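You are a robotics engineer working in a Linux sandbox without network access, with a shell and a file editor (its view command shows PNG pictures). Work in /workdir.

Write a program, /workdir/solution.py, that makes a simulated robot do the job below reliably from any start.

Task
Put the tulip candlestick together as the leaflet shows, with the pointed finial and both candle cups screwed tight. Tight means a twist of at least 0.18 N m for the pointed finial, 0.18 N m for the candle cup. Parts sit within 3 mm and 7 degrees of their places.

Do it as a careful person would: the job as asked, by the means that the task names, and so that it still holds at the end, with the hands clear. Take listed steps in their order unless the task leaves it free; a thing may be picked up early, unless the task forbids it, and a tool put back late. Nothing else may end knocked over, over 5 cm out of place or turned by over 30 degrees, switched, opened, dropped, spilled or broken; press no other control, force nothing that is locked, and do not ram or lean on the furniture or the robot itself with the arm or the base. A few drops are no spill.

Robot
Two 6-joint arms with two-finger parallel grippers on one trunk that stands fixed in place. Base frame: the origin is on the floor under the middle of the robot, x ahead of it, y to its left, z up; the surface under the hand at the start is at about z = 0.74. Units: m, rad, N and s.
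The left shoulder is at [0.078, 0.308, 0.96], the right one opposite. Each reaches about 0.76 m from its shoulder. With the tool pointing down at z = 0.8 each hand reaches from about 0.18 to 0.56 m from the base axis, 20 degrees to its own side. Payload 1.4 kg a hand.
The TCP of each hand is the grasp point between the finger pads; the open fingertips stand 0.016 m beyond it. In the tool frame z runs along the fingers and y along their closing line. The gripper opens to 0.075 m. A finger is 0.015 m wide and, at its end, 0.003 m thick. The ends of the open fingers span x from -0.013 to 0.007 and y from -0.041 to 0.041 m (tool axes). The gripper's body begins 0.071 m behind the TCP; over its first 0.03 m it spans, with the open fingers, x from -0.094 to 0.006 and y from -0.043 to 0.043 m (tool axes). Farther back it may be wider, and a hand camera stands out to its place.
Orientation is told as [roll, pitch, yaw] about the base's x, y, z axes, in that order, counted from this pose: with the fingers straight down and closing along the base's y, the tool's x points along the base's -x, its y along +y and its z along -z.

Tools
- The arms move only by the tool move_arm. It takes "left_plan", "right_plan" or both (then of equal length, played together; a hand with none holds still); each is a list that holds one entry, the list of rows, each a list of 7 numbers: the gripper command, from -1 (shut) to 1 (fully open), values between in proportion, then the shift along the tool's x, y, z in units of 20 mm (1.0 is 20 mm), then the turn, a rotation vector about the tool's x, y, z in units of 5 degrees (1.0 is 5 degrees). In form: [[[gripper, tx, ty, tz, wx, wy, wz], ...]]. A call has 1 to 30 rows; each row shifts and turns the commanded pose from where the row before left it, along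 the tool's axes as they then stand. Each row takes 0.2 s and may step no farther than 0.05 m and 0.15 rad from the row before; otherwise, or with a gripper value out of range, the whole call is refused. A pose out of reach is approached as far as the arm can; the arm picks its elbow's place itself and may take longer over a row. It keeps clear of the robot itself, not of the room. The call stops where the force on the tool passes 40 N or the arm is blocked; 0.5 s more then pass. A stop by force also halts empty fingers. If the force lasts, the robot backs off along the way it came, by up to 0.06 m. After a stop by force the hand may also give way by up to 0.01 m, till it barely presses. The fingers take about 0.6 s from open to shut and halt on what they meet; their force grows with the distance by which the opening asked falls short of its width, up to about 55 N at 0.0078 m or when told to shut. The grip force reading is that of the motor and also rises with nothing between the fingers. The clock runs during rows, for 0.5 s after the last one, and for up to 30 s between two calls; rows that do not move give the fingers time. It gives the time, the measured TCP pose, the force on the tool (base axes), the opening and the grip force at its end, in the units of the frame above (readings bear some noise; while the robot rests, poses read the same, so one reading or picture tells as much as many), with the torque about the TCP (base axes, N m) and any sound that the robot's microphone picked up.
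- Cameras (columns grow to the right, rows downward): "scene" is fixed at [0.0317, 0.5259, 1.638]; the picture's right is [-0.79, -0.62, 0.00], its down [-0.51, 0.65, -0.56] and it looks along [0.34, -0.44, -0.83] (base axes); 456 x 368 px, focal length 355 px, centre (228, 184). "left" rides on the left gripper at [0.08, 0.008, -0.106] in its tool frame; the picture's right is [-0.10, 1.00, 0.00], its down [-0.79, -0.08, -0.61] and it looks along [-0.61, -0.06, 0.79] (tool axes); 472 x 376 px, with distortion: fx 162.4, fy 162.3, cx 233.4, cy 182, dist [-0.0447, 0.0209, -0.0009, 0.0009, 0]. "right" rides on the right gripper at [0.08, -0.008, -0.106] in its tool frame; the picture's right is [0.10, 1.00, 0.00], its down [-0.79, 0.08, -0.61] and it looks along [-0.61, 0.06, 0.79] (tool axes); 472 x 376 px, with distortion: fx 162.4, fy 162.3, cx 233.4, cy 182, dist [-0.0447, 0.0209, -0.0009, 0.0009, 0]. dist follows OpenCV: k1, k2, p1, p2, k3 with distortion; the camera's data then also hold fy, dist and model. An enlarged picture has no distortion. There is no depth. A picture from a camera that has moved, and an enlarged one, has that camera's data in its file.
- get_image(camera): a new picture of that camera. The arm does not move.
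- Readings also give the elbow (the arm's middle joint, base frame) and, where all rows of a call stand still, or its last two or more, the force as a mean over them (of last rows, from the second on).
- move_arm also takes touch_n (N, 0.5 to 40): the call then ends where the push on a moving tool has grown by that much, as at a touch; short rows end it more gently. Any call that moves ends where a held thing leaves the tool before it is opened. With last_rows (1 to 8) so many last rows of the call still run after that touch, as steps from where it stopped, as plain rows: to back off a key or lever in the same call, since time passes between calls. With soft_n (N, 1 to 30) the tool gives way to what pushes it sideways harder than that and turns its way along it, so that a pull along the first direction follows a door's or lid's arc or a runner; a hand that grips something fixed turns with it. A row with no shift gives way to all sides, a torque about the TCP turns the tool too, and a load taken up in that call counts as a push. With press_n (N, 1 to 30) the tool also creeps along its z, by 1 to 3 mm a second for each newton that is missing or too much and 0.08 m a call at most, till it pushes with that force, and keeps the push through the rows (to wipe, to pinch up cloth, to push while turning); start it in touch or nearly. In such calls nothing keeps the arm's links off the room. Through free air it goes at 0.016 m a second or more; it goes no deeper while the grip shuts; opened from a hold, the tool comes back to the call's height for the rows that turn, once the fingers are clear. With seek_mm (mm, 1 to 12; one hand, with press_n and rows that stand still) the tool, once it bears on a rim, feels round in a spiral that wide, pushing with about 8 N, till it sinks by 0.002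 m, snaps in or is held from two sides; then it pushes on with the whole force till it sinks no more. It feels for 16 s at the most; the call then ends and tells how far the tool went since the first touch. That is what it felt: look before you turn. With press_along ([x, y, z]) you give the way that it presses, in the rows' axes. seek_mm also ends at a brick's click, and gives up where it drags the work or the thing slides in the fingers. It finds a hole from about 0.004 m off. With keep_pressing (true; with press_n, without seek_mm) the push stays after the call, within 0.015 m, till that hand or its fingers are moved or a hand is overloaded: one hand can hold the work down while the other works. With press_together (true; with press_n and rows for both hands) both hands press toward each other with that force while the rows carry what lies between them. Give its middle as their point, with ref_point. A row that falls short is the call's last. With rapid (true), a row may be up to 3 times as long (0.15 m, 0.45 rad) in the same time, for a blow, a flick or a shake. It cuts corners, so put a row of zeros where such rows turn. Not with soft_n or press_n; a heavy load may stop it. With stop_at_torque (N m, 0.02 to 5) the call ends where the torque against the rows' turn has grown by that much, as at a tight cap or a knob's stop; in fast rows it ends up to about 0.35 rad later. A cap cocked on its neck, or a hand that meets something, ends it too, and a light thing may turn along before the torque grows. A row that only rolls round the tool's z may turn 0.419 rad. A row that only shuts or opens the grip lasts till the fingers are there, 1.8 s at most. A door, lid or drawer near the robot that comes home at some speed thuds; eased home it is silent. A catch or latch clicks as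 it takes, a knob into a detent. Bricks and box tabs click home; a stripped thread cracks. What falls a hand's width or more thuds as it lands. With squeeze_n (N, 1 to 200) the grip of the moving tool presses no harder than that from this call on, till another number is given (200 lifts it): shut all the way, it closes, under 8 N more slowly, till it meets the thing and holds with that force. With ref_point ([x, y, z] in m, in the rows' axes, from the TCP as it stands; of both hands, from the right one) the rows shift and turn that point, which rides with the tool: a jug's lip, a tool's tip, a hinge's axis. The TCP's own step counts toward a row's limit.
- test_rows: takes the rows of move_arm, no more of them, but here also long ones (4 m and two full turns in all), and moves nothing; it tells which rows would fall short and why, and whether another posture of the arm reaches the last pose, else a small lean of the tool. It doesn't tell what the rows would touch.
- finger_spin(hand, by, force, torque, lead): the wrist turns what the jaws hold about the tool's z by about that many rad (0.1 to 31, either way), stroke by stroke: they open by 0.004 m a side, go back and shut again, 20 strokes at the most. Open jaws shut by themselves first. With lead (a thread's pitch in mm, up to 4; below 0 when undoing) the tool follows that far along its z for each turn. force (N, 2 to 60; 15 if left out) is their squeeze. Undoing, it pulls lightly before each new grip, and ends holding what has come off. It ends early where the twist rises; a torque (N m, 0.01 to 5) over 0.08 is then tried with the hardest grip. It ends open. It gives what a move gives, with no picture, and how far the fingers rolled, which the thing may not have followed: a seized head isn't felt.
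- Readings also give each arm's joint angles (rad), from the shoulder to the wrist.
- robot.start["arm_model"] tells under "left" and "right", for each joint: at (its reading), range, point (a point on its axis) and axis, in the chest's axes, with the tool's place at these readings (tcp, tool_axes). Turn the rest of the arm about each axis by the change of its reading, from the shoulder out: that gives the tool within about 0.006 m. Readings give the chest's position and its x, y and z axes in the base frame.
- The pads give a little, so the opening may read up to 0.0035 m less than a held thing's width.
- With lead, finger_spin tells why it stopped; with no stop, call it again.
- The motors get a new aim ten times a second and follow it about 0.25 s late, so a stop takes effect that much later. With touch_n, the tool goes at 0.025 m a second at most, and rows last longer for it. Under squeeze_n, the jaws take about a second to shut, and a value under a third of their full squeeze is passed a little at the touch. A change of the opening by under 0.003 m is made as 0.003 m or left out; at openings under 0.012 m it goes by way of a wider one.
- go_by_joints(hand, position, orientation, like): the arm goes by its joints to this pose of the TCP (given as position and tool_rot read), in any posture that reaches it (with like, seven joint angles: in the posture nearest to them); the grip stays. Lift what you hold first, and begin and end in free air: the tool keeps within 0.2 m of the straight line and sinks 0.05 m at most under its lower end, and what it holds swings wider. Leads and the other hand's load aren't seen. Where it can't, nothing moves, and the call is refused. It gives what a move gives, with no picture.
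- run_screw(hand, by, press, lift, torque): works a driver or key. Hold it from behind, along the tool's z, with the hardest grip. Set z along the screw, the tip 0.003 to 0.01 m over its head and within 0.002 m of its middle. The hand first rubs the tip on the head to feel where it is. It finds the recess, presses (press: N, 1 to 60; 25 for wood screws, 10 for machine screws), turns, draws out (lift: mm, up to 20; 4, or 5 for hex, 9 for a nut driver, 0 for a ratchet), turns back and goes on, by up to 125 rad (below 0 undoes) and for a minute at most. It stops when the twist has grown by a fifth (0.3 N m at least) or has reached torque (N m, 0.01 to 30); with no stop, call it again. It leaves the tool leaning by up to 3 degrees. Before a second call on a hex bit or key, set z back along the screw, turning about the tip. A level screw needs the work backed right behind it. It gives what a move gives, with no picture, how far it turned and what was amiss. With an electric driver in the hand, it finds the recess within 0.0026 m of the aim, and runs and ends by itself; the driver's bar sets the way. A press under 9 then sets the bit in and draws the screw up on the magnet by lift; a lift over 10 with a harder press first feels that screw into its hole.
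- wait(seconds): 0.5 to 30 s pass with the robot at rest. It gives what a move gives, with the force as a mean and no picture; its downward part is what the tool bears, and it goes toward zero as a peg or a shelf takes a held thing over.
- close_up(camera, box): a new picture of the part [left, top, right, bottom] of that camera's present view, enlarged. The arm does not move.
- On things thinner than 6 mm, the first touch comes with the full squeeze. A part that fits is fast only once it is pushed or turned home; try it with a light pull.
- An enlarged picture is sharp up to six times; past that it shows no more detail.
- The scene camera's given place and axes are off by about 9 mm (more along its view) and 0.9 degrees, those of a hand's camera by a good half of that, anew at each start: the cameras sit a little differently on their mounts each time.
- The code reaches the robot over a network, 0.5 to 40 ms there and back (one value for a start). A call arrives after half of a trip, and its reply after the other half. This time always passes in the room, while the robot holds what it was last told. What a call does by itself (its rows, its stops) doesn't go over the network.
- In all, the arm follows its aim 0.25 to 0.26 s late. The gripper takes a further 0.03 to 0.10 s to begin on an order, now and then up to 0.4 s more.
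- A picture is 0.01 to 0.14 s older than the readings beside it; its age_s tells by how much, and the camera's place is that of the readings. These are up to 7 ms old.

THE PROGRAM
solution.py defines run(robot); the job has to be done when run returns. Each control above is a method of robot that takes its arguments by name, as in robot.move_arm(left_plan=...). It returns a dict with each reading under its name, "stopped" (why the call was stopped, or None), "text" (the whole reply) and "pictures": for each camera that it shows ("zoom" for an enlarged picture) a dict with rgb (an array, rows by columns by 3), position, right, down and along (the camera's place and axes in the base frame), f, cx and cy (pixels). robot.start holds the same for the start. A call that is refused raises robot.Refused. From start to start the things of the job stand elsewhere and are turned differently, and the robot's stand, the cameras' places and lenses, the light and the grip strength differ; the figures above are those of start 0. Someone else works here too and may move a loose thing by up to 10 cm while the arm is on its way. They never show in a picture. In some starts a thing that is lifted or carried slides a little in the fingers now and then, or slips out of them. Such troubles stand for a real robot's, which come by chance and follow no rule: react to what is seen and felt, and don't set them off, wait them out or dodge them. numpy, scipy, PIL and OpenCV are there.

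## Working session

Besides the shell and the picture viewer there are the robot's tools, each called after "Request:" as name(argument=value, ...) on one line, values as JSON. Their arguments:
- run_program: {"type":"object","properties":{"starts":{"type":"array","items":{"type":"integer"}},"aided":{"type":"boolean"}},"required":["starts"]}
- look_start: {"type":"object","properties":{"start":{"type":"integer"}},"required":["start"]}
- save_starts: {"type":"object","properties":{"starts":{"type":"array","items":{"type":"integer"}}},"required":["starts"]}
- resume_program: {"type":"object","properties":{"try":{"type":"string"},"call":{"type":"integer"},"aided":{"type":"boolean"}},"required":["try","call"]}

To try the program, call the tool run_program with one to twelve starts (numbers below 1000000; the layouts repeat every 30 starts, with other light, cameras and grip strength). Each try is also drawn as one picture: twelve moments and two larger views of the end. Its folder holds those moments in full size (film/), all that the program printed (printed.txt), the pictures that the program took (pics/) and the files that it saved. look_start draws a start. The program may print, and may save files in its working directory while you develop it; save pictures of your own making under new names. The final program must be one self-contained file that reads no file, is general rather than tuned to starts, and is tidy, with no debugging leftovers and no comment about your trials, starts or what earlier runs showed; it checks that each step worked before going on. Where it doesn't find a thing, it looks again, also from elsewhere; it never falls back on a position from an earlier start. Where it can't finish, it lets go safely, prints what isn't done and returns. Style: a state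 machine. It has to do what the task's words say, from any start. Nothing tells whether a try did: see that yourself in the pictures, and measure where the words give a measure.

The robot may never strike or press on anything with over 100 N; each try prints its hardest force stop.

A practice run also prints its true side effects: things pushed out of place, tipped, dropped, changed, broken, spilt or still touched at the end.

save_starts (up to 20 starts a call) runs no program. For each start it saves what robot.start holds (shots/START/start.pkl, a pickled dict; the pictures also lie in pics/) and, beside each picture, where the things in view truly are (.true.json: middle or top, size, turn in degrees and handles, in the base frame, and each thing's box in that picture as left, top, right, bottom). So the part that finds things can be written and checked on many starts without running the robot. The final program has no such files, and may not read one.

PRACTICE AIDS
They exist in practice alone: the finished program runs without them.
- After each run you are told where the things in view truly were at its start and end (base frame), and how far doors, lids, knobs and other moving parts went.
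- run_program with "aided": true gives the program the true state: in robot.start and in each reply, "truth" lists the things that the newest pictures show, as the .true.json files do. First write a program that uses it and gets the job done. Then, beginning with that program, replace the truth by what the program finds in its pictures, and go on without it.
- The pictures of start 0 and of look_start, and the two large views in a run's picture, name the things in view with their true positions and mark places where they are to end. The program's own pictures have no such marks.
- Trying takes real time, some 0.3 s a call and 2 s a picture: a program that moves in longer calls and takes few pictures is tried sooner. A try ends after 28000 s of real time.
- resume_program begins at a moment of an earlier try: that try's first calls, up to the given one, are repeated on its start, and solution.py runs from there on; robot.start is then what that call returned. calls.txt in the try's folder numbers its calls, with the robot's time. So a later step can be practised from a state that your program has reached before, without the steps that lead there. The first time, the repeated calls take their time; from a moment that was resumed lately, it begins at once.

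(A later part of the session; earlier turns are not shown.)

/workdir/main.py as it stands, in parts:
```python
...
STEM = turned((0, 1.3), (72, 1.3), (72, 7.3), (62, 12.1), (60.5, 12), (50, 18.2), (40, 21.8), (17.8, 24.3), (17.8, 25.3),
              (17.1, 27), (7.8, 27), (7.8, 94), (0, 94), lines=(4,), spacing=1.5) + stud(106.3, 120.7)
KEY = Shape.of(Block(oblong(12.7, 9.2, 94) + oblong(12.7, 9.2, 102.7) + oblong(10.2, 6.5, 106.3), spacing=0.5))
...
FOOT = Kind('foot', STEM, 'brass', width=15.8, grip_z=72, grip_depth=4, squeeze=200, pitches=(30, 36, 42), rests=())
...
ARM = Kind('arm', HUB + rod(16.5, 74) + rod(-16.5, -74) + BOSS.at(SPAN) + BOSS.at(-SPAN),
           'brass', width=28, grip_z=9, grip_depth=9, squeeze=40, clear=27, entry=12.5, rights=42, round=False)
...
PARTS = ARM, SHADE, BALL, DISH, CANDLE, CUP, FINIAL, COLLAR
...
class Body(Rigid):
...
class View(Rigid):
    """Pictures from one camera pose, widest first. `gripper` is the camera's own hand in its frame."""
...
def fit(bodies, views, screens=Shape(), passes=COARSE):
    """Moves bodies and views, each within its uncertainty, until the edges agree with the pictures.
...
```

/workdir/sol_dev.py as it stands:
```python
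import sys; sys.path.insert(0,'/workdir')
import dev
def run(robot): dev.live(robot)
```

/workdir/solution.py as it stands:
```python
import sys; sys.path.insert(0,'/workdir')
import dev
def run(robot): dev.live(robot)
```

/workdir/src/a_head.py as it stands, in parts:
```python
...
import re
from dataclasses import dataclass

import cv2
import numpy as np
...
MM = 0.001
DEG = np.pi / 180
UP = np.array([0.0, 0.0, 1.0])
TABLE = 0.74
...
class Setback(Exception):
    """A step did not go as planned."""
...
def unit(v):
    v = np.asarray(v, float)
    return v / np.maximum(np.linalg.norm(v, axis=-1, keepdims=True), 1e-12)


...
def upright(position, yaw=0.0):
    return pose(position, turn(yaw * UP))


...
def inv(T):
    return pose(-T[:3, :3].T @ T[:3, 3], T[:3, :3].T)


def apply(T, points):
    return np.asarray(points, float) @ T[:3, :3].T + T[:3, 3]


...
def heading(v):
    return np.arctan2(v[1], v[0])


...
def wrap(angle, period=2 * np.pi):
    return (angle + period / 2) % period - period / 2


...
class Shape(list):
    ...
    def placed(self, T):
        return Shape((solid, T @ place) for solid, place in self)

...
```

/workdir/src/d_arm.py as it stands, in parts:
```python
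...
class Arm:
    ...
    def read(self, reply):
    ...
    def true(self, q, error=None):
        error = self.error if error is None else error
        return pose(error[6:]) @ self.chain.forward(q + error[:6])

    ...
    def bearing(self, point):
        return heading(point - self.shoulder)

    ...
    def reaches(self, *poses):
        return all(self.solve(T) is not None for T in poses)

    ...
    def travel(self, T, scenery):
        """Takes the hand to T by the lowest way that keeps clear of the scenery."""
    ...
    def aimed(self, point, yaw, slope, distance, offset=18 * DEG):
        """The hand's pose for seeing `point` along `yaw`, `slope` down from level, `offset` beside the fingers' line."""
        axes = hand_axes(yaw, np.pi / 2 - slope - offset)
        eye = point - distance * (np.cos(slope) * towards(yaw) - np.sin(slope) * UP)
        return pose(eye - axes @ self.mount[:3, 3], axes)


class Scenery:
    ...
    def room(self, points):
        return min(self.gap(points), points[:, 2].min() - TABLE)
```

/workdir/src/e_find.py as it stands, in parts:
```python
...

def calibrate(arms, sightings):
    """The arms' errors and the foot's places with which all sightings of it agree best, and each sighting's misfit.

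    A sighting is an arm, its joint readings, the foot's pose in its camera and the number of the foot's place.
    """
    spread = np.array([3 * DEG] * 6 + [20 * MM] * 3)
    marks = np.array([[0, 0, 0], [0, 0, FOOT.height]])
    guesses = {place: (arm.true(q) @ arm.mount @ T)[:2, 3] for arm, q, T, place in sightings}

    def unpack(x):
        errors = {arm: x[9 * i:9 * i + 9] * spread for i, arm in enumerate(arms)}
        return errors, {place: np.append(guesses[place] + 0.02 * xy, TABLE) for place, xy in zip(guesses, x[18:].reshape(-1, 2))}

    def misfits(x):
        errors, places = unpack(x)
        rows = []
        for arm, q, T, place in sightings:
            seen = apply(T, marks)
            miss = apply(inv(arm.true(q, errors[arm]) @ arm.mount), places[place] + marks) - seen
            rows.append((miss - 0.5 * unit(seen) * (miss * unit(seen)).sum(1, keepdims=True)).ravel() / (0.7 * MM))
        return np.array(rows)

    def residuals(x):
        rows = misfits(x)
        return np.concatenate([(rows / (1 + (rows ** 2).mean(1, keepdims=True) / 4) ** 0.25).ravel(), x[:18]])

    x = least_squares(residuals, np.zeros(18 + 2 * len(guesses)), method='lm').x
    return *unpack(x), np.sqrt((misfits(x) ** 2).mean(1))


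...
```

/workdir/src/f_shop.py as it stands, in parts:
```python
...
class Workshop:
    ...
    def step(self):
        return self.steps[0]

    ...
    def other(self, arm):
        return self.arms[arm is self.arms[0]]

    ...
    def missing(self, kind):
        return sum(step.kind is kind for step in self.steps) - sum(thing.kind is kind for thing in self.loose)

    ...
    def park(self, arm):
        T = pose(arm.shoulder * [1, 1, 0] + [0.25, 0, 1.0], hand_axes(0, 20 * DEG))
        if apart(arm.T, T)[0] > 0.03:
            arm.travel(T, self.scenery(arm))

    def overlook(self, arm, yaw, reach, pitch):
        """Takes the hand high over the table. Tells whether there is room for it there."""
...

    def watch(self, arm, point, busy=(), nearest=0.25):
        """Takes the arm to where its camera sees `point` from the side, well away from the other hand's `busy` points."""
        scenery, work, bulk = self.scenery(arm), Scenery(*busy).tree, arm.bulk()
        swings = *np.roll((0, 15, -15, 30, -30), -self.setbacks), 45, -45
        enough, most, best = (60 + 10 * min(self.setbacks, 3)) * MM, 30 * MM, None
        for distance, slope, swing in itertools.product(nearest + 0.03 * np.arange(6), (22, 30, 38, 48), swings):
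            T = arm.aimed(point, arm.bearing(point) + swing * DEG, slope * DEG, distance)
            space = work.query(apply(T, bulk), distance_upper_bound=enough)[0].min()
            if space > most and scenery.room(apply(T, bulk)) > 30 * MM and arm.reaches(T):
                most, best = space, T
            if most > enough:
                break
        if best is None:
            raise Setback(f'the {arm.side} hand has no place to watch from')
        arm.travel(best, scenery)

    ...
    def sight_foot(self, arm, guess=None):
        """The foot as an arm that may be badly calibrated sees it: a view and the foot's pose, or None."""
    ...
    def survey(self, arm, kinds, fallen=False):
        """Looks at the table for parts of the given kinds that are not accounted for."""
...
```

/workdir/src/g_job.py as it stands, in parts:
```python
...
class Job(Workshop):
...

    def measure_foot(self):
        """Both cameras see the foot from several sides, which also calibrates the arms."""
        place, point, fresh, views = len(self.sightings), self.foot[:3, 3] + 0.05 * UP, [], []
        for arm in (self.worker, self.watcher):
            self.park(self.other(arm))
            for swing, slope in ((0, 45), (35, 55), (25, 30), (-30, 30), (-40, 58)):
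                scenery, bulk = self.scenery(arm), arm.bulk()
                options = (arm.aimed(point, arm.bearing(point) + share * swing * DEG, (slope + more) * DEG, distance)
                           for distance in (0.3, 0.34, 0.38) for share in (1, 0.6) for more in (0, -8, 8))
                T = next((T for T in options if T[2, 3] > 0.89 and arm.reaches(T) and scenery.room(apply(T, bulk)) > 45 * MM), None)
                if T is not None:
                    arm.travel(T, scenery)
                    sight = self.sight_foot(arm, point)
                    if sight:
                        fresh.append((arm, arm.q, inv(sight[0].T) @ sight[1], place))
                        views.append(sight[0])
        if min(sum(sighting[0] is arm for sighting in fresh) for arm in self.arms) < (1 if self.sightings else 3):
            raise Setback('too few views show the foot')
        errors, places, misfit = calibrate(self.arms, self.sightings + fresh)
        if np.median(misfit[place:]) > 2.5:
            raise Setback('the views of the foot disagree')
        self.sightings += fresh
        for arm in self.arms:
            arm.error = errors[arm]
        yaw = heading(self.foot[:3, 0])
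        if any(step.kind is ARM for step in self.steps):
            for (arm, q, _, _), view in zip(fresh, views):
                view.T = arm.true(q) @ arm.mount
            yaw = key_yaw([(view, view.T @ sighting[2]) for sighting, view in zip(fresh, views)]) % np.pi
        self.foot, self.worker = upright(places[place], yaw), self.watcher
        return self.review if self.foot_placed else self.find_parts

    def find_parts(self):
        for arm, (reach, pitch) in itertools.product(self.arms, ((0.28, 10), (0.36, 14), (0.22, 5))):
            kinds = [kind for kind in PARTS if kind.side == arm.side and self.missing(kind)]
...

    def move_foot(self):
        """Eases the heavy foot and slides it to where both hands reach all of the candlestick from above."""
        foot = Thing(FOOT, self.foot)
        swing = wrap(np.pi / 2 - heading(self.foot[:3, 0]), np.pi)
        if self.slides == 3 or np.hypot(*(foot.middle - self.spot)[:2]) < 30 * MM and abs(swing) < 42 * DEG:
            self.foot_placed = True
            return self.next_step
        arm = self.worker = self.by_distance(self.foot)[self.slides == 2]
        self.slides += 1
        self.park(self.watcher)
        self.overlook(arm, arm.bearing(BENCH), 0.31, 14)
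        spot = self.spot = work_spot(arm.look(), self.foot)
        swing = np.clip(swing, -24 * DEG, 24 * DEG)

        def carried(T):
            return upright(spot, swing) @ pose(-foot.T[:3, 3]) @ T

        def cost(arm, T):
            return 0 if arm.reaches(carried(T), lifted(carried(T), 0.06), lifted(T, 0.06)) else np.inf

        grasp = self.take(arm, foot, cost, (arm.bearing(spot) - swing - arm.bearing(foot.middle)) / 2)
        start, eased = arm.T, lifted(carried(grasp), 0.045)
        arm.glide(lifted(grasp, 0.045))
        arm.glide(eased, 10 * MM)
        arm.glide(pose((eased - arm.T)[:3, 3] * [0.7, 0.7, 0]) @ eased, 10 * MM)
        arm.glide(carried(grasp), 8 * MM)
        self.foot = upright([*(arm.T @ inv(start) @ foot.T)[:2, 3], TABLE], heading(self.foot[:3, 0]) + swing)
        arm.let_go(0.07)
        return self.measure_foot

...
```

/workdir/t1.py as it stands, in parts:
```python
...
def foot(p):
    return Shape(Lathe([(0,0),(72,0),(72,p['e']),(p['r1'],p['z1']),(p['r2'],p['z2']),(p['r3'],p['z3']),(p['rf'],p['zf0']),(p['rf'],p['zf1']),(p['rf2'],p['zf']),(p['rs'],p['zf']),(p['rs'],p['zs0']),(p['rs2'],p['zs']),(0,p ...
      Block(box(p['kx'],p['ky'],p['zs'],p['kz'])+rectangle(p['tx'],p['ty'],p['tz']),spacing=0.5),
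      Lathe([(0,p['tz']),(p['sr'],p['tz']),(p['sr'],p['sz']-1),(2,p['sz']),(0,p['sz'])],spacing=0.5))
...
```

View /workdir/runs/030_start35/ov/0041_foot.jpg

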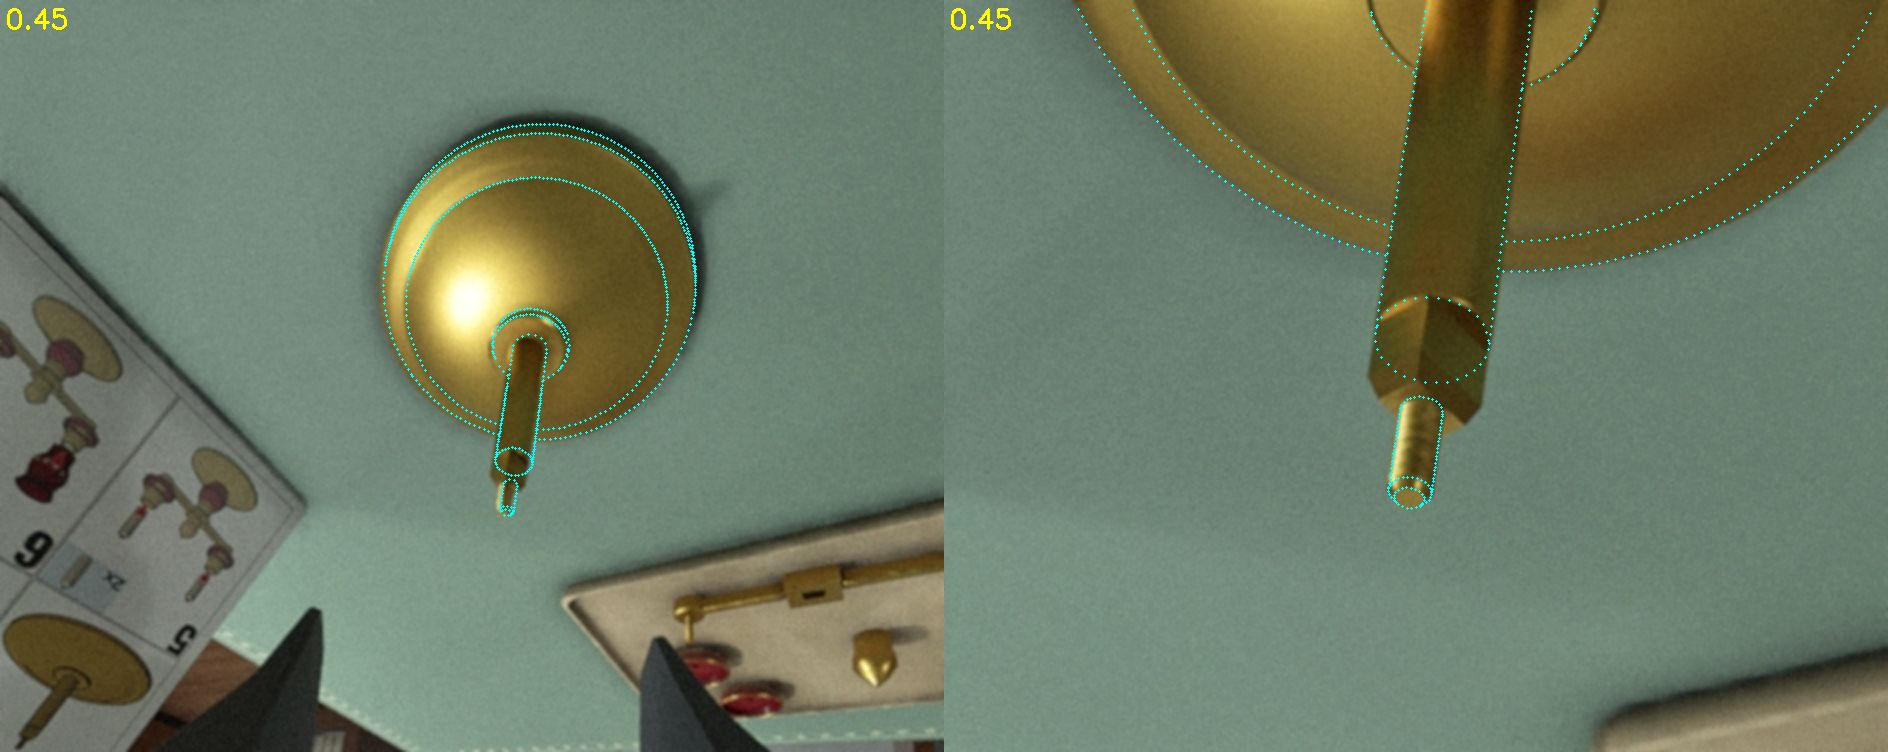

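```bash
cd /workdir; python3 - <<'P'
import re
p='src/g_job.py'; s=open(p).read()
old=s[s.index("    def measure_foot(self):"):s.index("    def move_foot(self):")]
new='''    def measure_foot(self):
        """Both cameras see the foot from several sides, which also calibrates the arms."""
        place, point, fresh = len(self.sightings), self.foot[:3, 3] + 0.05 * UP, []
        for arm in (self.worker, self.watcher):
            self.park(self.other(arm))
            for swing, slope in ((0, 45), (35, 55), (25, 30), (-30, 30), (-40, 58)):
                sight = self.peer(arm, point, swing, slope) and self.sight_foot(arm, point)
                if sight:
                    fresh.append(Sighting(arm, arm.q, inv(sight[0].T) @ sight[1], place, sight[0]))
        while True:
            if min(sum(seen.arm is arm for seen in fresh) for arm in self.arms) < (1 if self.sightings else 3):
                raise Setback('too few views agree on the foot')
            errors, places, misfit = calibrate(self.arms, self.sightings + fresh)
            if misfit[place:].max() < 3.5:
                break
            del fresh[misfit[place:].argmax()]
        for arm in self.arms:
            arm.error = errors[arm]
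        yaw = key_yaw(fresh) if any(step.kind is ARM for step in self.steps) else heading(self.foot[:3, 0])
        self.sightings += [seen._replace(view=None) for seen in fresh]
        self.foot, self.worker = upright(places[place], yaw), self.watcher
        return self.review if self.foot_placed else self.find_parts

    def find_parts(self):
        self.loose, self.bare, self.rims = [], self.bare[:0], self.rims[:0]
        for arm, (reach, pitch) in itertools.product(self.arms, ((0.28, 10), (0.36, 14), (0.22, 5))):
            kinds = [kind for kind in PARTS if kind.side == arm.side and self.missing(kind)]
            if kinds:
                self.park(self.other(arm))
                if self.overlook(arm, 0, reach, pitch):
                    self.survey(arm, kinds)
        return self.move_foot

'''
s=s.replace(old,new); open(p,'w').write(s)

p='src/f_shop.py'; s=open(p).read()
s=s.replace('''    def watch(self, arm, point, busy=(), nearest=0.25):''','''    def peer(self, arm, point, swing, slope):
        """Takes the arm to where it sees `point` from about these angles (degrees). Tells whether there is room there."""
        scenery, bulk = self.scenery(arm), arm.bulk()
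        for distance, share, more in itertools.product((0.3, 0.34, 0.38), (1, 0.6), (0, -8, 8)):
            T = arm.aimed(point, arm.bearing(point) + share * swing * DEG, (slope + more) * DEG, distance)
            if T[2, 3] > 0.89 and arm.reaches(T) and scenery.room(apply(T, bulk)) > 45 * MM:
                arm.travel(T, scenery)
                return True
        return False

    def watch(self, arm, point, busy=(), nearest=0.25):''')
open(p,'w').write(s)

p='src/e_find.py'; s=open(p).read()
old=s[s.index("def calibrate(arms, sightings):"):]
new='''class Sighting(NamedTuple):
    """The foot as one arm's camera saw it."""
    arm: Arm
    q: np.ndarray   # the arm's joint readings
    T: np.ndarray   # the foot's pose in the camera
    place: int      # the same for all sightings between which the foot was not moved
    view: View

    def camera(self, error=None):
        return self.arm.true(self.q, error) @ self.arm.mount


def calibrate(arms, sightings):
    """The arms' errors and the foot's places with which all sightings of it agree best, and each sighting's misfit."""
    spread = np.array([3 * DEG] * 6 + [20 * MM] * 3)
    marks = np.array([[0, 0, 0], [0, 0, FOOT.height]])
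    guesses = {seen.place: (seen.camera() @ seen.T)[:2, 3] for seen in sightings}

    def unpack(x):
        errors = {arm: x[9 * i:9 * i + 9] * spread for i, arm in enumerate(arms)}
        shifts = 0.02 * x[18:].reshape(-1, 2)
        return errors, {place: np.append(guesses[place] + shift, TABLE) for place, shift in zip(guesses, shifts)}

    def misfits(x):
        errors, places = unpack(x)
        rows = []
        for seen in sightings:
            points = apply(seen.T, marks)
            miss = apply(inv(seen.camera(errors[seen.arm])), places[seen.place] + marks) - points
            rows.append((miss - 0.5 * unit(points) * (miss * unit(points)).sum(1, keepdims=True)).ravel() / (0.7 * MM))
        return np.array(rows)

    def residuals(x):
        rows = misfits(x)
        return np.concatenate([(rows / (1 + (rows ** 2).mean(1, keepdims=True) / 4) ** 0.25).ravel(), x[:18]])

    x = least_squares(residuals, np.zeros(18 + 2 * len(guesses)), method='lm').x
    return *unpack(x), np.sqrt((misfits(x) ** 2).mean(1))


def key_yaw(sightings):
    """The direction of the key on the stem."""
    yaws, scores = np.arange(36) * 5 * DEG, 0
    for seen in sightings:
        view = View(seen.camera(), seen.view.pictures, seen.view.gripper)
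        T = view.T @ seen.T
        keys = [Body(KEY, T @ upright([0, 0, 0], yaw - heading(T[:3, 0])), 0.2, 0.2) for yaw in yaws]
        scores += np.array([fit([key], [view], STEM.placed(T), [(3, 9)]).support for key in keys]) / len(sightings)
    off = wrap(yaws - yaws[scores.argmax()], np.pi)
    return (yaws[scores.argmax()] + np.average(off, weights=np.exp(40 * scores) * (np.abs(off) < 12 * DEG))) % np.pi
'''
s=s.replace(old,new); open(p,'w').write(s)
p='src/a_head.py'; s=open(p).read()
s=s.replace("from dataclasses import dataclass\n","from dataclasses import dataclass\nfrom typing import NamedTuple\n"); open(p,'w').write(s)
P
./build.sh; python3 dev.py runs/030_start39 2>&1 | grep -v -e exam | cut -c1-200 | head -50
```

```text
[0 0s] == prepare ball real 0
[4 2s] mount left [ 3.7  1.6 -2.5] [-0.2 -0.1  0.3] [90.8 91.5 93.5]
[8 3s] mount right [ 1.6 -7.   3.4] [-0.2 -0.1 -0.1] [101.9 102.4 100. ]
[8 3s] == find_foot ball real 0
[12 6s] sight left err[ -1.  -26.2  20.7] q [ 34. -12. 112.  50.  90.   0.]
[12 6s] == measure_foot ball real 1
[16 8s] sight left err[  0.4 -18.   10.5] q [37. 35. 69. 49. 91.  1.]
[20 10s] sight left err[ -0.4 -19.6   5.3] q [ 44.  55.  32.  74. 106.  40.]
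[24 13s] sight left err[ -4.4 -18.5  12.1] q [ 49.  27.  94.  25. 114.  31.]
[28 16s] sight left err[ 1.2 -9.9 20.9] q [ 23.  25.  96.  25.  63. -34.]
[32 19s] sight left err[  1.  -17.9  13.4] q [ 32.  50.  39.  71.  80. -26.]
[37 24s] sight right err[3.2 0.2 1.7] q [29. 24. 83. 46. 90.  1.]
[41 27s] sight right err[ 1.2 -2.8  0.3] q [ 25.  54.  26.  86.  80. -38.]
[45 30s] sight right err[ 3.9 -1.1 -2.1] q [ 15.  14. 109.  23.  66. -30.]
[49 33s] sight right err[3.6 1.4 6. ] q [ 45.  17. 103.  27. 119.  38.]
[53 36s] sight right err[ 4.8 -1.9  4.3] q [ 37.  47.  42.  75. 107.  46.]
[53 36s] cal left [ 0.4  3.7  2.7 -4.8  3.2  3.9] [-3.5  0.6 25.2]
[53 36s] cal right [-0.4  0.4  0.9 -0.9 -2.  -2.7] [ 3.5 -0.6  5.1]
[53 36s] misfit [36.4 29.5  9.5  1.6  7.8  1.2  0.8  0.3  0.6  1.2] [array([527.6, -60.8, 740. ])]
[53 36s] cal left [-0.3  1.1  1.8  0.7  2.5  0.7] [ 1.9  0.1 10.7]
[53 36s] cal right [ 0.2  0.4  0.9 -0.9 -2.  -2.7] [-1.9 -0.1  5.1]
[53 36s] misfit [40.6  0.9  0.8  2.2  1.2  0.8  0.3  0.6  1.2] [array([519.6, -55.4, 740. ])]
[53 36s] cal left [-0.4  0.1  1.   2.4  2.4 -0. ] [2.5 0.  1.9]
[53 36s] cal right [ 0.2  0.4  0.9 -0.9 -2.  -2.7] [-2.5 -0.   5.1]
[53 36s] misfit [0.5 0.8 1.  1.2 0.8 0.3 0.6 1.2] [array([518.7, -54.8, 740. ])]
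[53 36s] foot [518.7 -54.8 740. ] err[-4.3  9.2  0.3] yaw0.0
[53 36s] == find_parts ball real 6
[66 42s] loose [('ball', 294, 362), ('dish', 530, 341), ('collar', 315, 286), ('dish', 479, 414), ('finial', 397, 309), ('arm', 451, 223)]
[79 45s] loose [('ball', 294, 362), ('dish', 530, 341), ('collar', 315, 286), ('dish', 479, 414), ('finial', 397, 309), ('arm', 451, 223), ('cup', 311, -316), ('cup', 314, -428), ('candle', 404, -424)
[79 45s] == move_foot ball real 9
[81 49s] spot [355.   0. 740.]
[89 58s]    creep True 2.2 1.4 0.9 | 0.7 0.7 1.0 | 0.7 0.1 -0.3 | -0.3 -1.3 -0.5
[94 62s]    creep True -1.1 -2.1 -0.7 | -0.2 -1.1 -1.0 | 4.0 1.7 2.7
[99 65s]    settle r [-0.1  0.1 -0.1] 0.9
[100 66s] took foot gap 15.7 miss [ 0.8  1.2 -0.2] pitch 30 load [-0.7 -0.   4.2] lean 30
[106 77s] == measure_foot ball real 10
[110 78s] sight right err[-6.   8.5  2.9] q [ 46.  -8. 120.  40.  92.   3.]
[114 81s] sight right err[-5.9  8.   1.7] q [ 39.   8.  99.  59.  81. -37.]
[118 83s] sight right err[-5.7  7.5  1.8] q [ 23. -17. 138.  28.  63. -36.]
[122 86s] sight right err[-6.1  8.   2.7] q [ 51.  15.  89.  65. 102.  47.]
[127 92s] sight left err[-5.4  5.8  0. ] q [51.  8. 99. 51. 87. -2.]
[131 94s] sight left err[-4.9  5.8  0.8] q [56. 18. 86. 61. 97. 37.]
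[135 98s] sight left err[-5.2  6.1  0.1] q [ 28.  -6. 132.  24.  56. -46.]
[139 100s] sight left err[-6.4  5.3  0.1] q [ 44.  18.  85.  65.  77. -47.]
[139 100s] cal left [ 0.1  0.2  1.1  2.1  2.5 -0. ] [2.3 2.9 2.6]
[139 100s] cal right [ 0.6 -0.   0.9 -0.6 -1.9 -2.9] [-2.3 -2.9  2.1]
[139 100s] misfit [0.6 0.9 0.9 1.1 0.8 0.8 0.4 1.4 1.  0.8 0.6 1.  0.4 0.6 0.6 0.9] [array([516.6, -55.6, 740. ]), array([335.4, -19.8, 740. ])]
[139 100s] foot [335.4 -19.8 740. ] err[-7.6  6.2  0.3] yaw2.0
[139 100s] == find_parts ball real 14
replay ended: replay has move_arm, asked close_up
```

```bash
cd /workdir; cp sol_dev.py solution.py; cat conf.json; df -h /workdir | tail -1; du -sh runs
```

```text
{"patience":7,"real":4800}
/dev/vda        252G  4.8G   77G   6% /
3.4G	runs
```

Request:
run_program(starts=[67,40,41,42,43,44,45,46], aided=true)

```text
start 67: the program ran to its end; ended at 1146 s after 1132 calls; force stops 0; side effects: none; picture: runs/031_start67/film.png
truly, at the start (base frame, m): candlestick foot middle [0.539, 0.062, 0.8], turned -116.0 degrees; red glass ball middle [0.326, 0.445, 0.767], turned -86.0 degrees; brass collar middle [0.332, 0.366, 0.758], turned -86.0 degrees; candlestick arm middle [0.454, 0.277, 0.764], turned 4.0 degrees; drip dish middle [0.516, 0.459, 0.754], turned -86.0 degrees; short candle middle [0.418, -0.2, 0.778], turned -93.0 degrees; tulip shade middle [0.523, -0.206, 0.792], turned -93.0 degrees; drip dish middle [0.552, 0.378, 0.754], turned -86.0 degrees; short candle middle [0.412, -0.311, 0.778], turned -93.0 degrees; tulip shade middle [0.516, -0.318, 0.792], turned -93.0 degrees; pointed finial middle [0.417, 0.372, 0.768], turned -86.0 degrees; candle cup middle [0.328, -0.195, 0.766], turned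 -93.0 degrees; candle cup middle [0.322, -0.306, 0.766], turned -93.0 degrees; right candlestick tray middle [0.435, -0.257, 0.747], turned -93.0 degrees; left candlestick tray middle [0.447, 0.365, 0.747], turned -86.0 degrees; yellow t-shirt middle [0.451, -0.559, 0.773], its own corners (two of the hem, then the upper outer ends) [[0.387, -0.554, 0.741], [0.425, -0.564, 0.741], [0.476, -0.652, 0.741], [0.401, -0.48, 0.741]], the middle of its top edge [0.548, -0.575, 0.741], 22% lying open
truly, at the end (base frame, m): candlestick foot middle [0.348, 0.022, 0.8], turned -102.0 degrees; red glass ball middle [0.349, 0.022, 0.789], turned -159.0 degrees; brass collar middle [0.349, 0.022, 0.822], turned -145.0 degrees; candlestick arm middle [0.349, 0.022, 0.852], turned -103.0 degrees; drip dish middle [0.329, -0.062, 0.856], turned 162.0 degrees; tulip shade middle [0.369, 0.104, 0.921], turned -54.0 degrees; drip dish middle [0.369, 0.104, 0.856], turned -128.0 degrees; tulip shade middle [0.329, -0.061, 0.921], turned -46.0 degrees; pointed finial middle [0.348, 0.022, 0.87], turned -152.0 degrees; candle cup middle [0.329, -0.061, 0.876], turned -78.0 degrees; candle cup middle [0.368, 0.104, 0.876], turned 68.0 degrees; right candlestick tray middle [0.435, -0.257, 0.747], turned -93.0 degrees; left candlestick tray middle [0.447, 0.365, 0.747], turned -86.0 degrees; yellow t-shirt middle [0.451, -0.559, 0.773], its own corners (two of the hem, then the upper outer ends) [[0.387, -0.554, 0.741], [0.425, -0.564, 0.741], [0.476, -0.652, 0.741], [0.401, -0.48, 0.741]], the middle of its top edge [0.548, -0.575, 0.741], 22% lying open
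Setback: the shade is not where it was
The candlestick is complete.
[1132 1146s] END real 3087

start 40: the program ran to its end; ended at 1113 s after 1100 calls; force stops 0; side effects: none; picture: runs/031_start40/film.png
truly, at the start (base frame, m): candlestick foot middle [0.57, 0.042, 0.8], turned -93.0 degrees; red glass ball middle [0.343, 0.435, 0.767], turned -72.0 degrees; brass collar middle [0.367, 0.36, 0.758], turned -72.0 degrees; candlestick arm middle [0.506, 0.301, 0.764], turned 18.0 degrees; drip dish middle [0.524, 0.492, 0.754], turned -72.0 degrees; short candle middle [0.434, -0.203, 0.778], turned -89.0 degrees; tulip shade middle [0.539, -0.201, 0.792], turned -89.0 degrees; drip dish middle [0.578, 0.422, 0.754], turned -72.0 degrees; short candle middle [0.436, -0.315, 0.778], turned -89.0 degrees; tulip shade middle [0.541, -0.313, 0.792], turned -89.0 degrees; pointed finial middle [0.448, 0.385, 0.768], turned -72.0 degrees; candle cup middle [0.344, -0.205, 0.766], turned -89.0 degrees; candle cup middle [0.346, -0.316, 0.766], turned -89.0 degrees; left candlestick tray middle [0.479, 0.386, 0.747], turned -72.0 degrees; yellow t-shirt middle [0.501, -0.559, 0.773], its own corners (two of the hem, then the upper outer ends) [[0.437, -0.554, 0.741], [0.475, -0.564, 0.741], [0.526, -0.652, 0.741], [0.451, -0.48, 0.741]], the middle of its top edge [0.598, -0.575, 0.741], 22% lying open; right candlestick tray middle [0.455, -0.259, 0.747], turned -89.0 degrees
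truly, at the end (base frame, m): candlestick foot middle [0.344, 0.017, 0.8], turned -90.0 degrees; red glass ball middle [0.344, 0.017, 0.789], turned -144.0 degrees; brass collar middle [0.344, 0.017, 0.822], turned -130.0 degrees; candlestick arm middle [0.343, 0.017, 0.852], turned -89.0 degrees; drip dish middle [0.344, -0.068, 0.856], turned -128.0 degrees; tulip shade middle [0.342, 0.102, 0.921], turned -48.0 degrees; drip dish middle [0.343, 0.102, 0.856], turned -121.0 degrees; tulip shade middle [0.344, -0.067, 0.921], turned -48.0 degrees; pointed finial middle [0.344, 0.017, 0.87], turned -144.0 degrees; candle cup middle [0.342, 0.102, 0.876], turned -52.0 degrees; candle cup middle [0.344, -0.068, 0.876], turned -40.0 degrees; right candlestick tray middle [0.455, -0.259, 0.747], turned -89.0 degrees; left candlestick tray middle [0.479, 0.386, 0.747], turned -72.0 degrees; yellow t-shirt middle [0.501, -0.559, 0.773], its own corners (two of the hem, then the upper outer ends) [[0.437, -0.554, 0.741], [0.475, -0.564, 0.741], [0.526, -0.652, 0.741], [0.451, -0.48, 0.741]], the middle of its top edge [0.598, -0.575, 0.741], 22% lying open
The candlestick is complete.
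[1100 1113s] END real 3146

start 41: the program ran to its end; ended at 1104 s after 1102 calls; force stops 0; side effects: none; picture: runs/031_start41/film.png
truly, at the start (base frame, m): candlestick foot middle [0.535, 0.017, 0.8], turned -79.0 degrees; red glass ball middle [0.354, 0.429, 0.767], turned -91.0 degrees; brass collar middle [0.352, 0.35, 0.758], turned -91.0 degrees; candlestick arm middle [0.465, 0.25, 0.764], turned -1.0 degrees; drip dish middle [0.544, 0.425, 0.754], turned -91.0 degrees; short candle middle [0.442, -0.255, 0.778], turned -89.0 degrees; tulip shade middle [0.547, -0.253, 0.792], turned -89.0 degrees; drip dish middle [0.572, 0.341, 0.754], turned -91.0 degrees; short candle middle [0.444, -0.367, 0.778], turned -89.0 degrees; tulip shade middle [0.549, -0.364, 0.792], turned -89.0 degrees; pointed finial middle [0.437, 0.348, 0.768], turned -91.0 degrees; candle cup middle [0.352, -0.257, 0.766], turned -89.0 degrees; candle cup middle [0.354, -0.369, 0.766], turned -89.0 degrees; left candlestick tray middle [0.467, 0.338, 0.747], turned -91.0 degrees; yellow t-shirt middle [0.501, -0.609, 0.773], its own corners (two of the hem, then the upper outer ends) [[0.437, -0.604, 0.741], [0.475, -0.614, 0.741], [0.526, -0.702, 0.741], [0.451, -0.53, 0.741]], the middle of its top edge [0.598, -0.625, 0.741], 22% lying open; right candlestick tray middle [0.463, -0.31, 0.747], turned -89.0 degrees
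truly, at the end (base frame, m): candlestick foot middle [0.336, 0.014, 0.8], turned -98.0 degrees; red glass ball middle [0.336, 0.014, 0.789], turned -162.0 degrees; brass collar middle [0.337, 0.014, 0.822], turned -154.0 degrees; candlestick arm middle [0.336, 0.014, 0.852], turned -100.0 degrees; drip dish middle [0.321, -0.071, 0.856], turned 159.0 degrees; tulip shade middle [0.352, 0.098, 0.921], turned -43.0 degrees; drip dish middle [0.352, 0.098, 0.856], turned -132.0 degrees; tulip shade middle [0.321, -0.069, 0.921], turned -40.0 degrees; pointed finial middle [0.336, 0.014, 0.87], turned -155.0 degrees; candle cup middle [0.351, 0.098, 0.876], turned -53.0 degrees; candle cup middle [0.321, -0.07, 0.876], turned -39.0 degrees; right candlestick tray middle [0.463, -0.31, 0.747], turned -89.0 degrees; left candlestick tray middle [0.467, 0.338, 0.747], turned -91.0 degrees; yellow t-shirt middle [0.501, -0.609, 0.773], its own corners (two of the hem, then the upper outer ends) [[0.437, -0.604, 0.741], [0.475, -0.614, 0.741], [0.526, -0.702, 0.741], [0.451, -0.53, 0.741]], the middle of its top edge [0.598, -0.625, 0.741], 22% lying open
The candlestick is complete.
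[1102 1104s] END real 3123

start 42: the program ran to its end; ended at 1063 s after 1064 calls; force stops 0; side effects: none; picture: runs/031_start42/film.png
truly, at the start (base frame, m): candlestick foot middle [0.474, 0.073, 0.8], turned -75.0 degrees; red glass ball middle [0.276, 0.458, 0.767], turned -94.0 degrees; brass collar middle [0.269, 0.38, 0.758], turned -94.0 degrees; candlestick arm middle [0.377, 0.273, 0.764], turned -4.0 degrees; drip dish middle [0.465, 0.444, 0.754], turned -94.0 degrees; short candle middle [0.366, -0.225, 0.778], turned -86.0 degrees; tulip shade middle [0.471, -0.218, 0.792], turned -86.0 degrees; drip dish middle [0.488, 0.358, 0.754], turned -94.0 degrees; short candle middle [0.374, -0.337, 0.778], turned -86.0 degrees; tulip shade middle [0.478, -0.329, 0.792], turned -86.0 degrees; pointed finial middle [0.354, 0.373, 0.768], turned -94.0 degrees; candle cup middle [0.276, -0.232, 0.766], turned -86.0 degrees; candle cup middle [0.284, -0.343, 0.766], turned -86.0 degrees; right candlestick tray middle [0.39, -0.28, 0.747], turned -86.0 degrees; left candlestick tray middle [0.383, 0.361, 0.747], turned -94.0 degrees; yellow t-shirt middle [0.401, -0.559, 0.773], its own corners (two of the hem, then the upper outer ends) [[0.337, -0.554, 0.741], [0.375, -0.564, 0.741], [0.426, -0.652, 0.741], [0.351, -0.48, 0.741]], the middle of its top edge [0.498, -0.575, 0.741], 22% lying open
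truly, at the end (base frame, m): candlestick foot middle [0.336, 0.021, 0.8], turned -78.0 degrees; red glass ball middle [0.336, 0.02, 0.789], turned -174.0 degrees; brass collar middle [0.336, 0.021, 0.822], turned -159.0 degrees; candlestick arm middle [0.336, 0.021, 0.852], turned -79.0 degrees; drip dish middle [0.353, -0.063, 0.856], turned 175.0 degrees; tulip shade middle [0.32, 0.105, 0.921], turned -41.0 degrees; drip dish middle [0.32, 0.104, 0.856], turned -140.0 degrees; tulip shade middle [0.354, -0.063, 0.921], turned -41.0 degrees; pointed finial middle [0.336, 0.021, 0.87], turned -169.0 degrees; candle cup middle [0.319, 0.104, 0.876], turned -55.0 degrees; candle cup middle [0.353, -0.063, 0.876], turned -39.0 degrees; right candlestick tray middle [0.39, -0.28, 0.747], turned -86.0 degrees; left candlestick tray middle [0.383, 0.361, 0.747], turned -94.0 degrees; yellow t-shirt middle [0.401, -0.559, 0.773], its own corners (two of the hem, then the upper outer ends) [[0.337, -0.554, 0.741], [0.375, -0.564, 0.741], [0.426, -0.652, 0.741], [0.351, -0.48, 0.741]], the middle of its top edge [0.498, -0.575, 0.741], 22% lying open
The candlestick is complete.
[1064 1063s] END real 2936

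start 43: the program ran to its end; ended at 1096 s after 1085 calls; force stops 0; side effects: none; picture: runs/031_start43/film.png
truly, at the start (base frame, m): candlestick foot middle [0.581, 0.07, 0.8], turned -117.0 degrees; red glass ball middle [0.352, 0.439, 0.767], turned -86.0 degrees; brass collar middle [0.357, 0.36, 0.758], turned -86.0 degrees; candlestick arm middle [0.478, 0.27, 0.764], turned 4.0 degrees; drip dish middle [0.541, 0.452, 0.754], turned -86.0 degrees; short candle middle [0.449, -0.2, 0.778], turned -96.0 degrees; tulip shade middle [0.553, -0.211, 0.792], turned -96.0 degrees; drip dish middle [0.577, 0.37, 0.754], turned -86.0 degrees; short candle middle [0.438, -0.311, 0.778], turned -96.0 degrees; tulip shade middle [0.542, -0.322, 0.792], turned -96.0 degrees; pointed finial middle [0.442, 0.366, 0.768], turned -86.0 degrees; candle cup middle [0.359, -0.191, 0.766], turned -96.0 degrees; candle cup middle [0.348, -0.302, 0.766], turned -96.0 degrees; left candlestick tray middle [0.472, 0.359, 0.747], turned -86.0 degrees; yellow t-shirt middle [0.501, -0.559, 0.773], its own corners (two of the hem, then the upper outer ends) [[0.437, -0.554, 0.741], [0.475, -0.564, 0.741], [0.526, -0.652, 0.741], [0.451, -0.48, 0.741]], the middle of its top edge [0.598, -0.575, 0.741], 22% lying open; right candlestick tray middle [0.463, -0.258, 0.747], turned -96.0 degrees
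truly, at the end (base frame, m): candlestick foot middle [0.349, 0.017, 0.8], turned -102.0 degrees; red glass ball middle [0.349, 0.017, 0.789], turned -160.0 degrees; brass collar middle [0.349, 0.018, 0.822], turned -146.0 degrees; candlestick arm middle [0.349, 0.017, 0.852], turned -103.0 degrees; drip dish middle [0.33, -0.066, 0.856], turned -140.0 degrees; short candle middle [0.33, -0.066, 0.907], turned -69.0 degrees; tulip shade middle [0.33, -0.066, 0.921], turned -65.0 degrees; drip dish middle [0.367, 0.099, 0.856], turned -130.0 degrees; tulip shade middle [0.368, 0.1, 0.921], turned -41.0 degrees; pointed finial middle [0.349, 0.017, 0.87], turned -156.0 degrees; candle cup middle [0.33, -0.066, 0.876], turned -82.0 degrees; candle cup middle [0.368, 0.099, 0.876], turned -51.0 degrees; right candlestick tray middle [0.463, -0.258, 0.747], turned -96.0 degrees; left candlestick tray middle [0.472, 0.359, 0.747], turned -86.0 degrees; yellow t-shirt middle [0.501, -0.559, 0.773], its own corners (two of the hem, then the upper outer ends) [[0.437, -0.554, 0.741], [0.475, -0.564, 0.741], [0.526, -0.652, 0.741], [0.451, -0.48, 0.741]], the middle of its top edge [0.598, -0.575, 0.741], 22% lying open
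The candlestick is complete.
[1085 1096s] END real 2977

start 44: the program ran to its end; ended at 1082 s after 1052 calls; force stops 0; side effects: none; picture: runs/031_start44/film.png
truly, at the start (base frame, m): candlestick foot middle [0.572, 0.043, 0.8], turned -98.0 degrees; red glass ball middle [0.347, 0.471, 0.767], turned -89.0 degrees; brass collar middle [0.349, 0.392, 0.758], turned -89.0 degrees; candlestick arm middle [0.465, 0.296, 0.764], turned 1.0 degrees; drip dish middle [0.537, 0.474, 0.754], turned -89.0 degrees; short candle middle [0.463, -0.212, 0.778], turned -89.0 degrees; tulip shade middle [0.568, -0.211, 0.792], turned -89.0 degrees; drip dish middle [0.569, 0.391, 0.754], turned -89.0 degrees; short candle middle [0.464, -0.324, 0.778], turned -89.0 degrees; tulip shade middle [0.569, -0.323, 0.792], turned -89.0 degrees; pointed finial middle [0.434, 0.393, 0.768], turned -89.0 degrees; candle cup middle [0.373, -0.213, 0.766], turned -89.0 degrees; candle cup middle [0.374, -0.325, 0.766], turned -89.0 degrees; left candlestick tray middle [0.464, 0.384, 0.747], turned -89.0 degrees; yellow t-shirt middle [0.501, -0.559, 0.773], its own corners (two of the hem, then the upper outer ends) [[0.437, -0.554, 0.741], [0.475, -0.564, 0.741], [0.526, -0.652, 0.741], [0.451, -0.48, 0.741]], the middle of its top edge [0.598, -0.575, 0.741], 22% lying open; right candlestick tray middle [0.484, -0.268, 0.747], turned -89.0 degrees
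truly, at the end (base frame, m): candlestick foot middle [0.336, 0.021, 0.8], turned -87.0 degrees; red glass ball middle [0.337, 0.02, 0.789], turned -167.0 degrees; brass collar middle [0.337, 0.02, 0.822], turned -152.0 degrees; candlestick arm middle [0.337, 0.02, 0.852], turned -87.0 degrees; drip dish middle [0.341, -0.065, 0.856], turned -160.0 degrees; tulip shade middle [0.333, 0.105, 0.921], turned -45.0 degrees; drip dish middle [0.333, 0.105, 0.856], turned -135.0 degrees; tulip shade middle [0.341, -0.064, 0.921], turned -46.0 degrees; pointed finial middle [0.336, 0.021, 0.87], turned -160.0 degrees; candle cup middle [0.333, 0.105, 0.876], turned -53.0 degrees; candle cup middle [0.341, -0.065, 0.876], turned -39.0 degrees; right candlestick tray middle [0.484, -0.268, 0.747], turned -89.0 degrees; left candlestick tray middle [0.464, 0.384, 0.747], turned -89.0 degrees; yellow t-shirt middle [0.501, -0.559, 0.773], its own corners (two of the hem, then the upper outer ends) [[0.437, -0.554, 0.741], [0.475, -0.564, 0.741], [0.526, -0.652, 0.741], [0.451, -0.48, 0.741]], the middle of its top edge [0.598, -0.575, 0.741], 22% lying open
The candlestick is complete.
[1052 1082s] END real 3018

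start 45: the program ran to its end; ended at 1091 s after 1084 calls; force stops 0; side effects: none; picture: runs/031_start45/film.png
truly, at the start (base frame, m): candlestick foot middle [0.495, -0.013, 0.8], turned -81.0 degrees; red glass ball middle [0.31, 0.417, 0.767], turned -93.0 degrees; brass collar middle [0.306, 0.338, 0.758], turned -93.0 degrees; candlestick arm middle [0.415, 0.234, 0.764], turned -3.0 degrees; drip dish middle [0.5, 0.406, 0.754], turned -93.0 degrees; short candle middle [0.399, -0.261, 0.778], turned -93.0 degrees; tulip shade middle [0.504, -0.266, 0.792], turned -93.0 degrees; drip dish middle [0.525, 0.321, 0.754], turned -93.0 degrees; short candle middle [0.393, -0.372, 0.778], turned -93.0 degrees; tulip shade middle [0.498, -0.378, 0.792], turned -93.0 degrees; pointed finial middle [0.391, 0.334, 0.768], turned -93.0 degrees; candle cup middle [0.309, -0.256, 0.766], turned -93.0 degrees; candle cup middle [0.303, -0.368, 0.766], turned -93.0 degrees; left candlestick tray middle [0.42, 0.323, 0.747], turned -93.0 degrees; right candlestick tray middle [0.416, -0.318, 0.747], turned -93.0 degrees
truly, at the end (base frame, m): candlestick foot middle [0.345, -0.018, 0.8], turned -88.0 degrees; red glass ball middle [0.346, -0.018, 0.789], turned -164.0 degrees; brass collar middle [0.345, -0.018, 0.822], turned -162.0 degrees; candlestick arm middle [0.345, -0.018, 0.852], turned -88.0 degrees; drip dish middle [0.347, -0.103, 0.856], turned 178.0 degrees; tulip shade middle [0.348, -0.102, 0.921], turned -62.0 degrees; drip dish middle [0.342, 0.066, 0.856], turned -135.0 degrees; tulip shade middle [0.343, 0.068, 0.921], turned -29.0 degrees; pointed finial middle [0.345, -0.018, 0.87], turned -161.0 degrees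; candle cup middle [0.348, -0.103, 0.876], turned -74.0 degrees; candle cup middle [0.342, 0.067, 0.876], turned -26.0 degrees; right candlestick tray middle [0.416, -0.318, 0.747], turned -93.0 degrees; left candlestick tray middle [0.42, 0.323, 0.747], turned -93.0 degrees; yellow t-shirt middle [0.451, -0.609, 0.773], its own corners (two of the hem, then the upper outer ends) [[0.387, -0.604, 0.741], [0.425, -0.614, 0.741], [0.476, -0.702, 0.741], [0.401, -0.53, 0.741]], the middle of its top edge [0.548, -0.625, 0.741], 22% lying open
Setback: the collar is not where it was
The candlestick is complete.
[1084 1090s] END real 3011

start 46: the program ran to its end; ended at 277 s after 345 calls; force stops 0; side effects: none; picture: runs/031_start46/film.png
truly, at the start (base frame, m): candlestick foot middle [0.566, -0.012, 0.8], turned -120.0 degrees; red glass ball middle [0.388, 0.42, 0.767], turned -99.0 degrees; brass collar middle [0.376, 0.342, 0.758], turned -99.0 degrees; candlestick arm middle [0.474, 0.227, 0.764], turned -9.0 degrees; drip dish middle [0.576, 0.39, 0.754], turned -99.0 degrees; short candle middle [0.473, -0.267, 0.778], turned -97.0 degrees; tulip shade middle [0.577, -0.279, 0.792], turned -97.0 degrees; drip dish middle [0.593, 0.303, 0.754], turned -99.0 degrees; short candle middle [0.46, -0.378, 0.778], turned -97.0 degrees; tulip shade middle [0.564, -0.39, 0.792], turned -97.0 degrees; pointed finial middle [0.46, 0.328, 0.768], turned -99.0 degrees; candle cup middle [0.384, -0.257, 0.766], turned -97.0 degrees; candle cup middle [0.37, -0.367, 0.766], turned -97.0 degrees; left candlestick tray middle [0.488, 0.315, 0.747], turned -99.0 degrees; right candlestick tray middle [0.486, -0.325, 0.747], turned -97.0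 degrees
truly, at the end (base frame, m): candlestick foot middle [0.566, -0.012, 0.8], turned -120.0 degrees; red glass ball middle [0.388, 0.42, 0.767], turned -99.0 degrees; brass collar middle [0.376, 0.342, 0.758], turned -99.0 degrees; candlestick arm middle [0.474, 0.227, 0.764], turned -9.0 degrees; drip dish middle [0.576, 0.39, 0.754], turned -99.0 degrees; short candle middle [0.473, -0.267, 0.778], turned -97.0 degrees; tulip shade middle [0.577, -0.279, 0.792], turned -97.0 degrees; drip dish middle [0.593, 0.303, 0.754], turned -99.0 degrees; short candle middle [0.46, -0.378, 0.778], turned -97.0 degrees; tulip shade middle [0.564, -0.39, 0.792], turned -97.0 degrees; pointed finial middle [0.46, 0.328, 0.768], turned -99.0 degrees; candle cup middle [0.384, -0.257, 0.766], turned -97.0 degrees; candle cup middle [0.37, -0.367, 0.766], turned -97.0 degrees; left candlestick tray middle [0.488, 0.315, 0.747], turned -99.0 degrees; right candlestick tray middle [0.486, -0.325, 0.747], turned -97.0 degrees; yellow t-shirt middle [0.501, -0.609, 0.773], its own corners (two of the hem, then the upper outer ends) [[0.437, -0.604, 0.741], [0.475, -0.614, 0.741], [0.526, -0.702, 0.741], [0.451, -0.53, 0.741]], the middle of its top edge [0.598, -0.625, 0.741], 22% lying open
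Setback: too few views agree on the foot
Setback: too few views agree on the foot
Setback: too few views agree on the foot
Setback: too few views agree on the foot
Setback: too few views agree on the foot
Setback: too few views agree on the foot
Setback: too few views agree on the foot
Not done: ball, collar, arm, finial, drip dish, drip dish, candle cup,
[345 277s] END real 600
```

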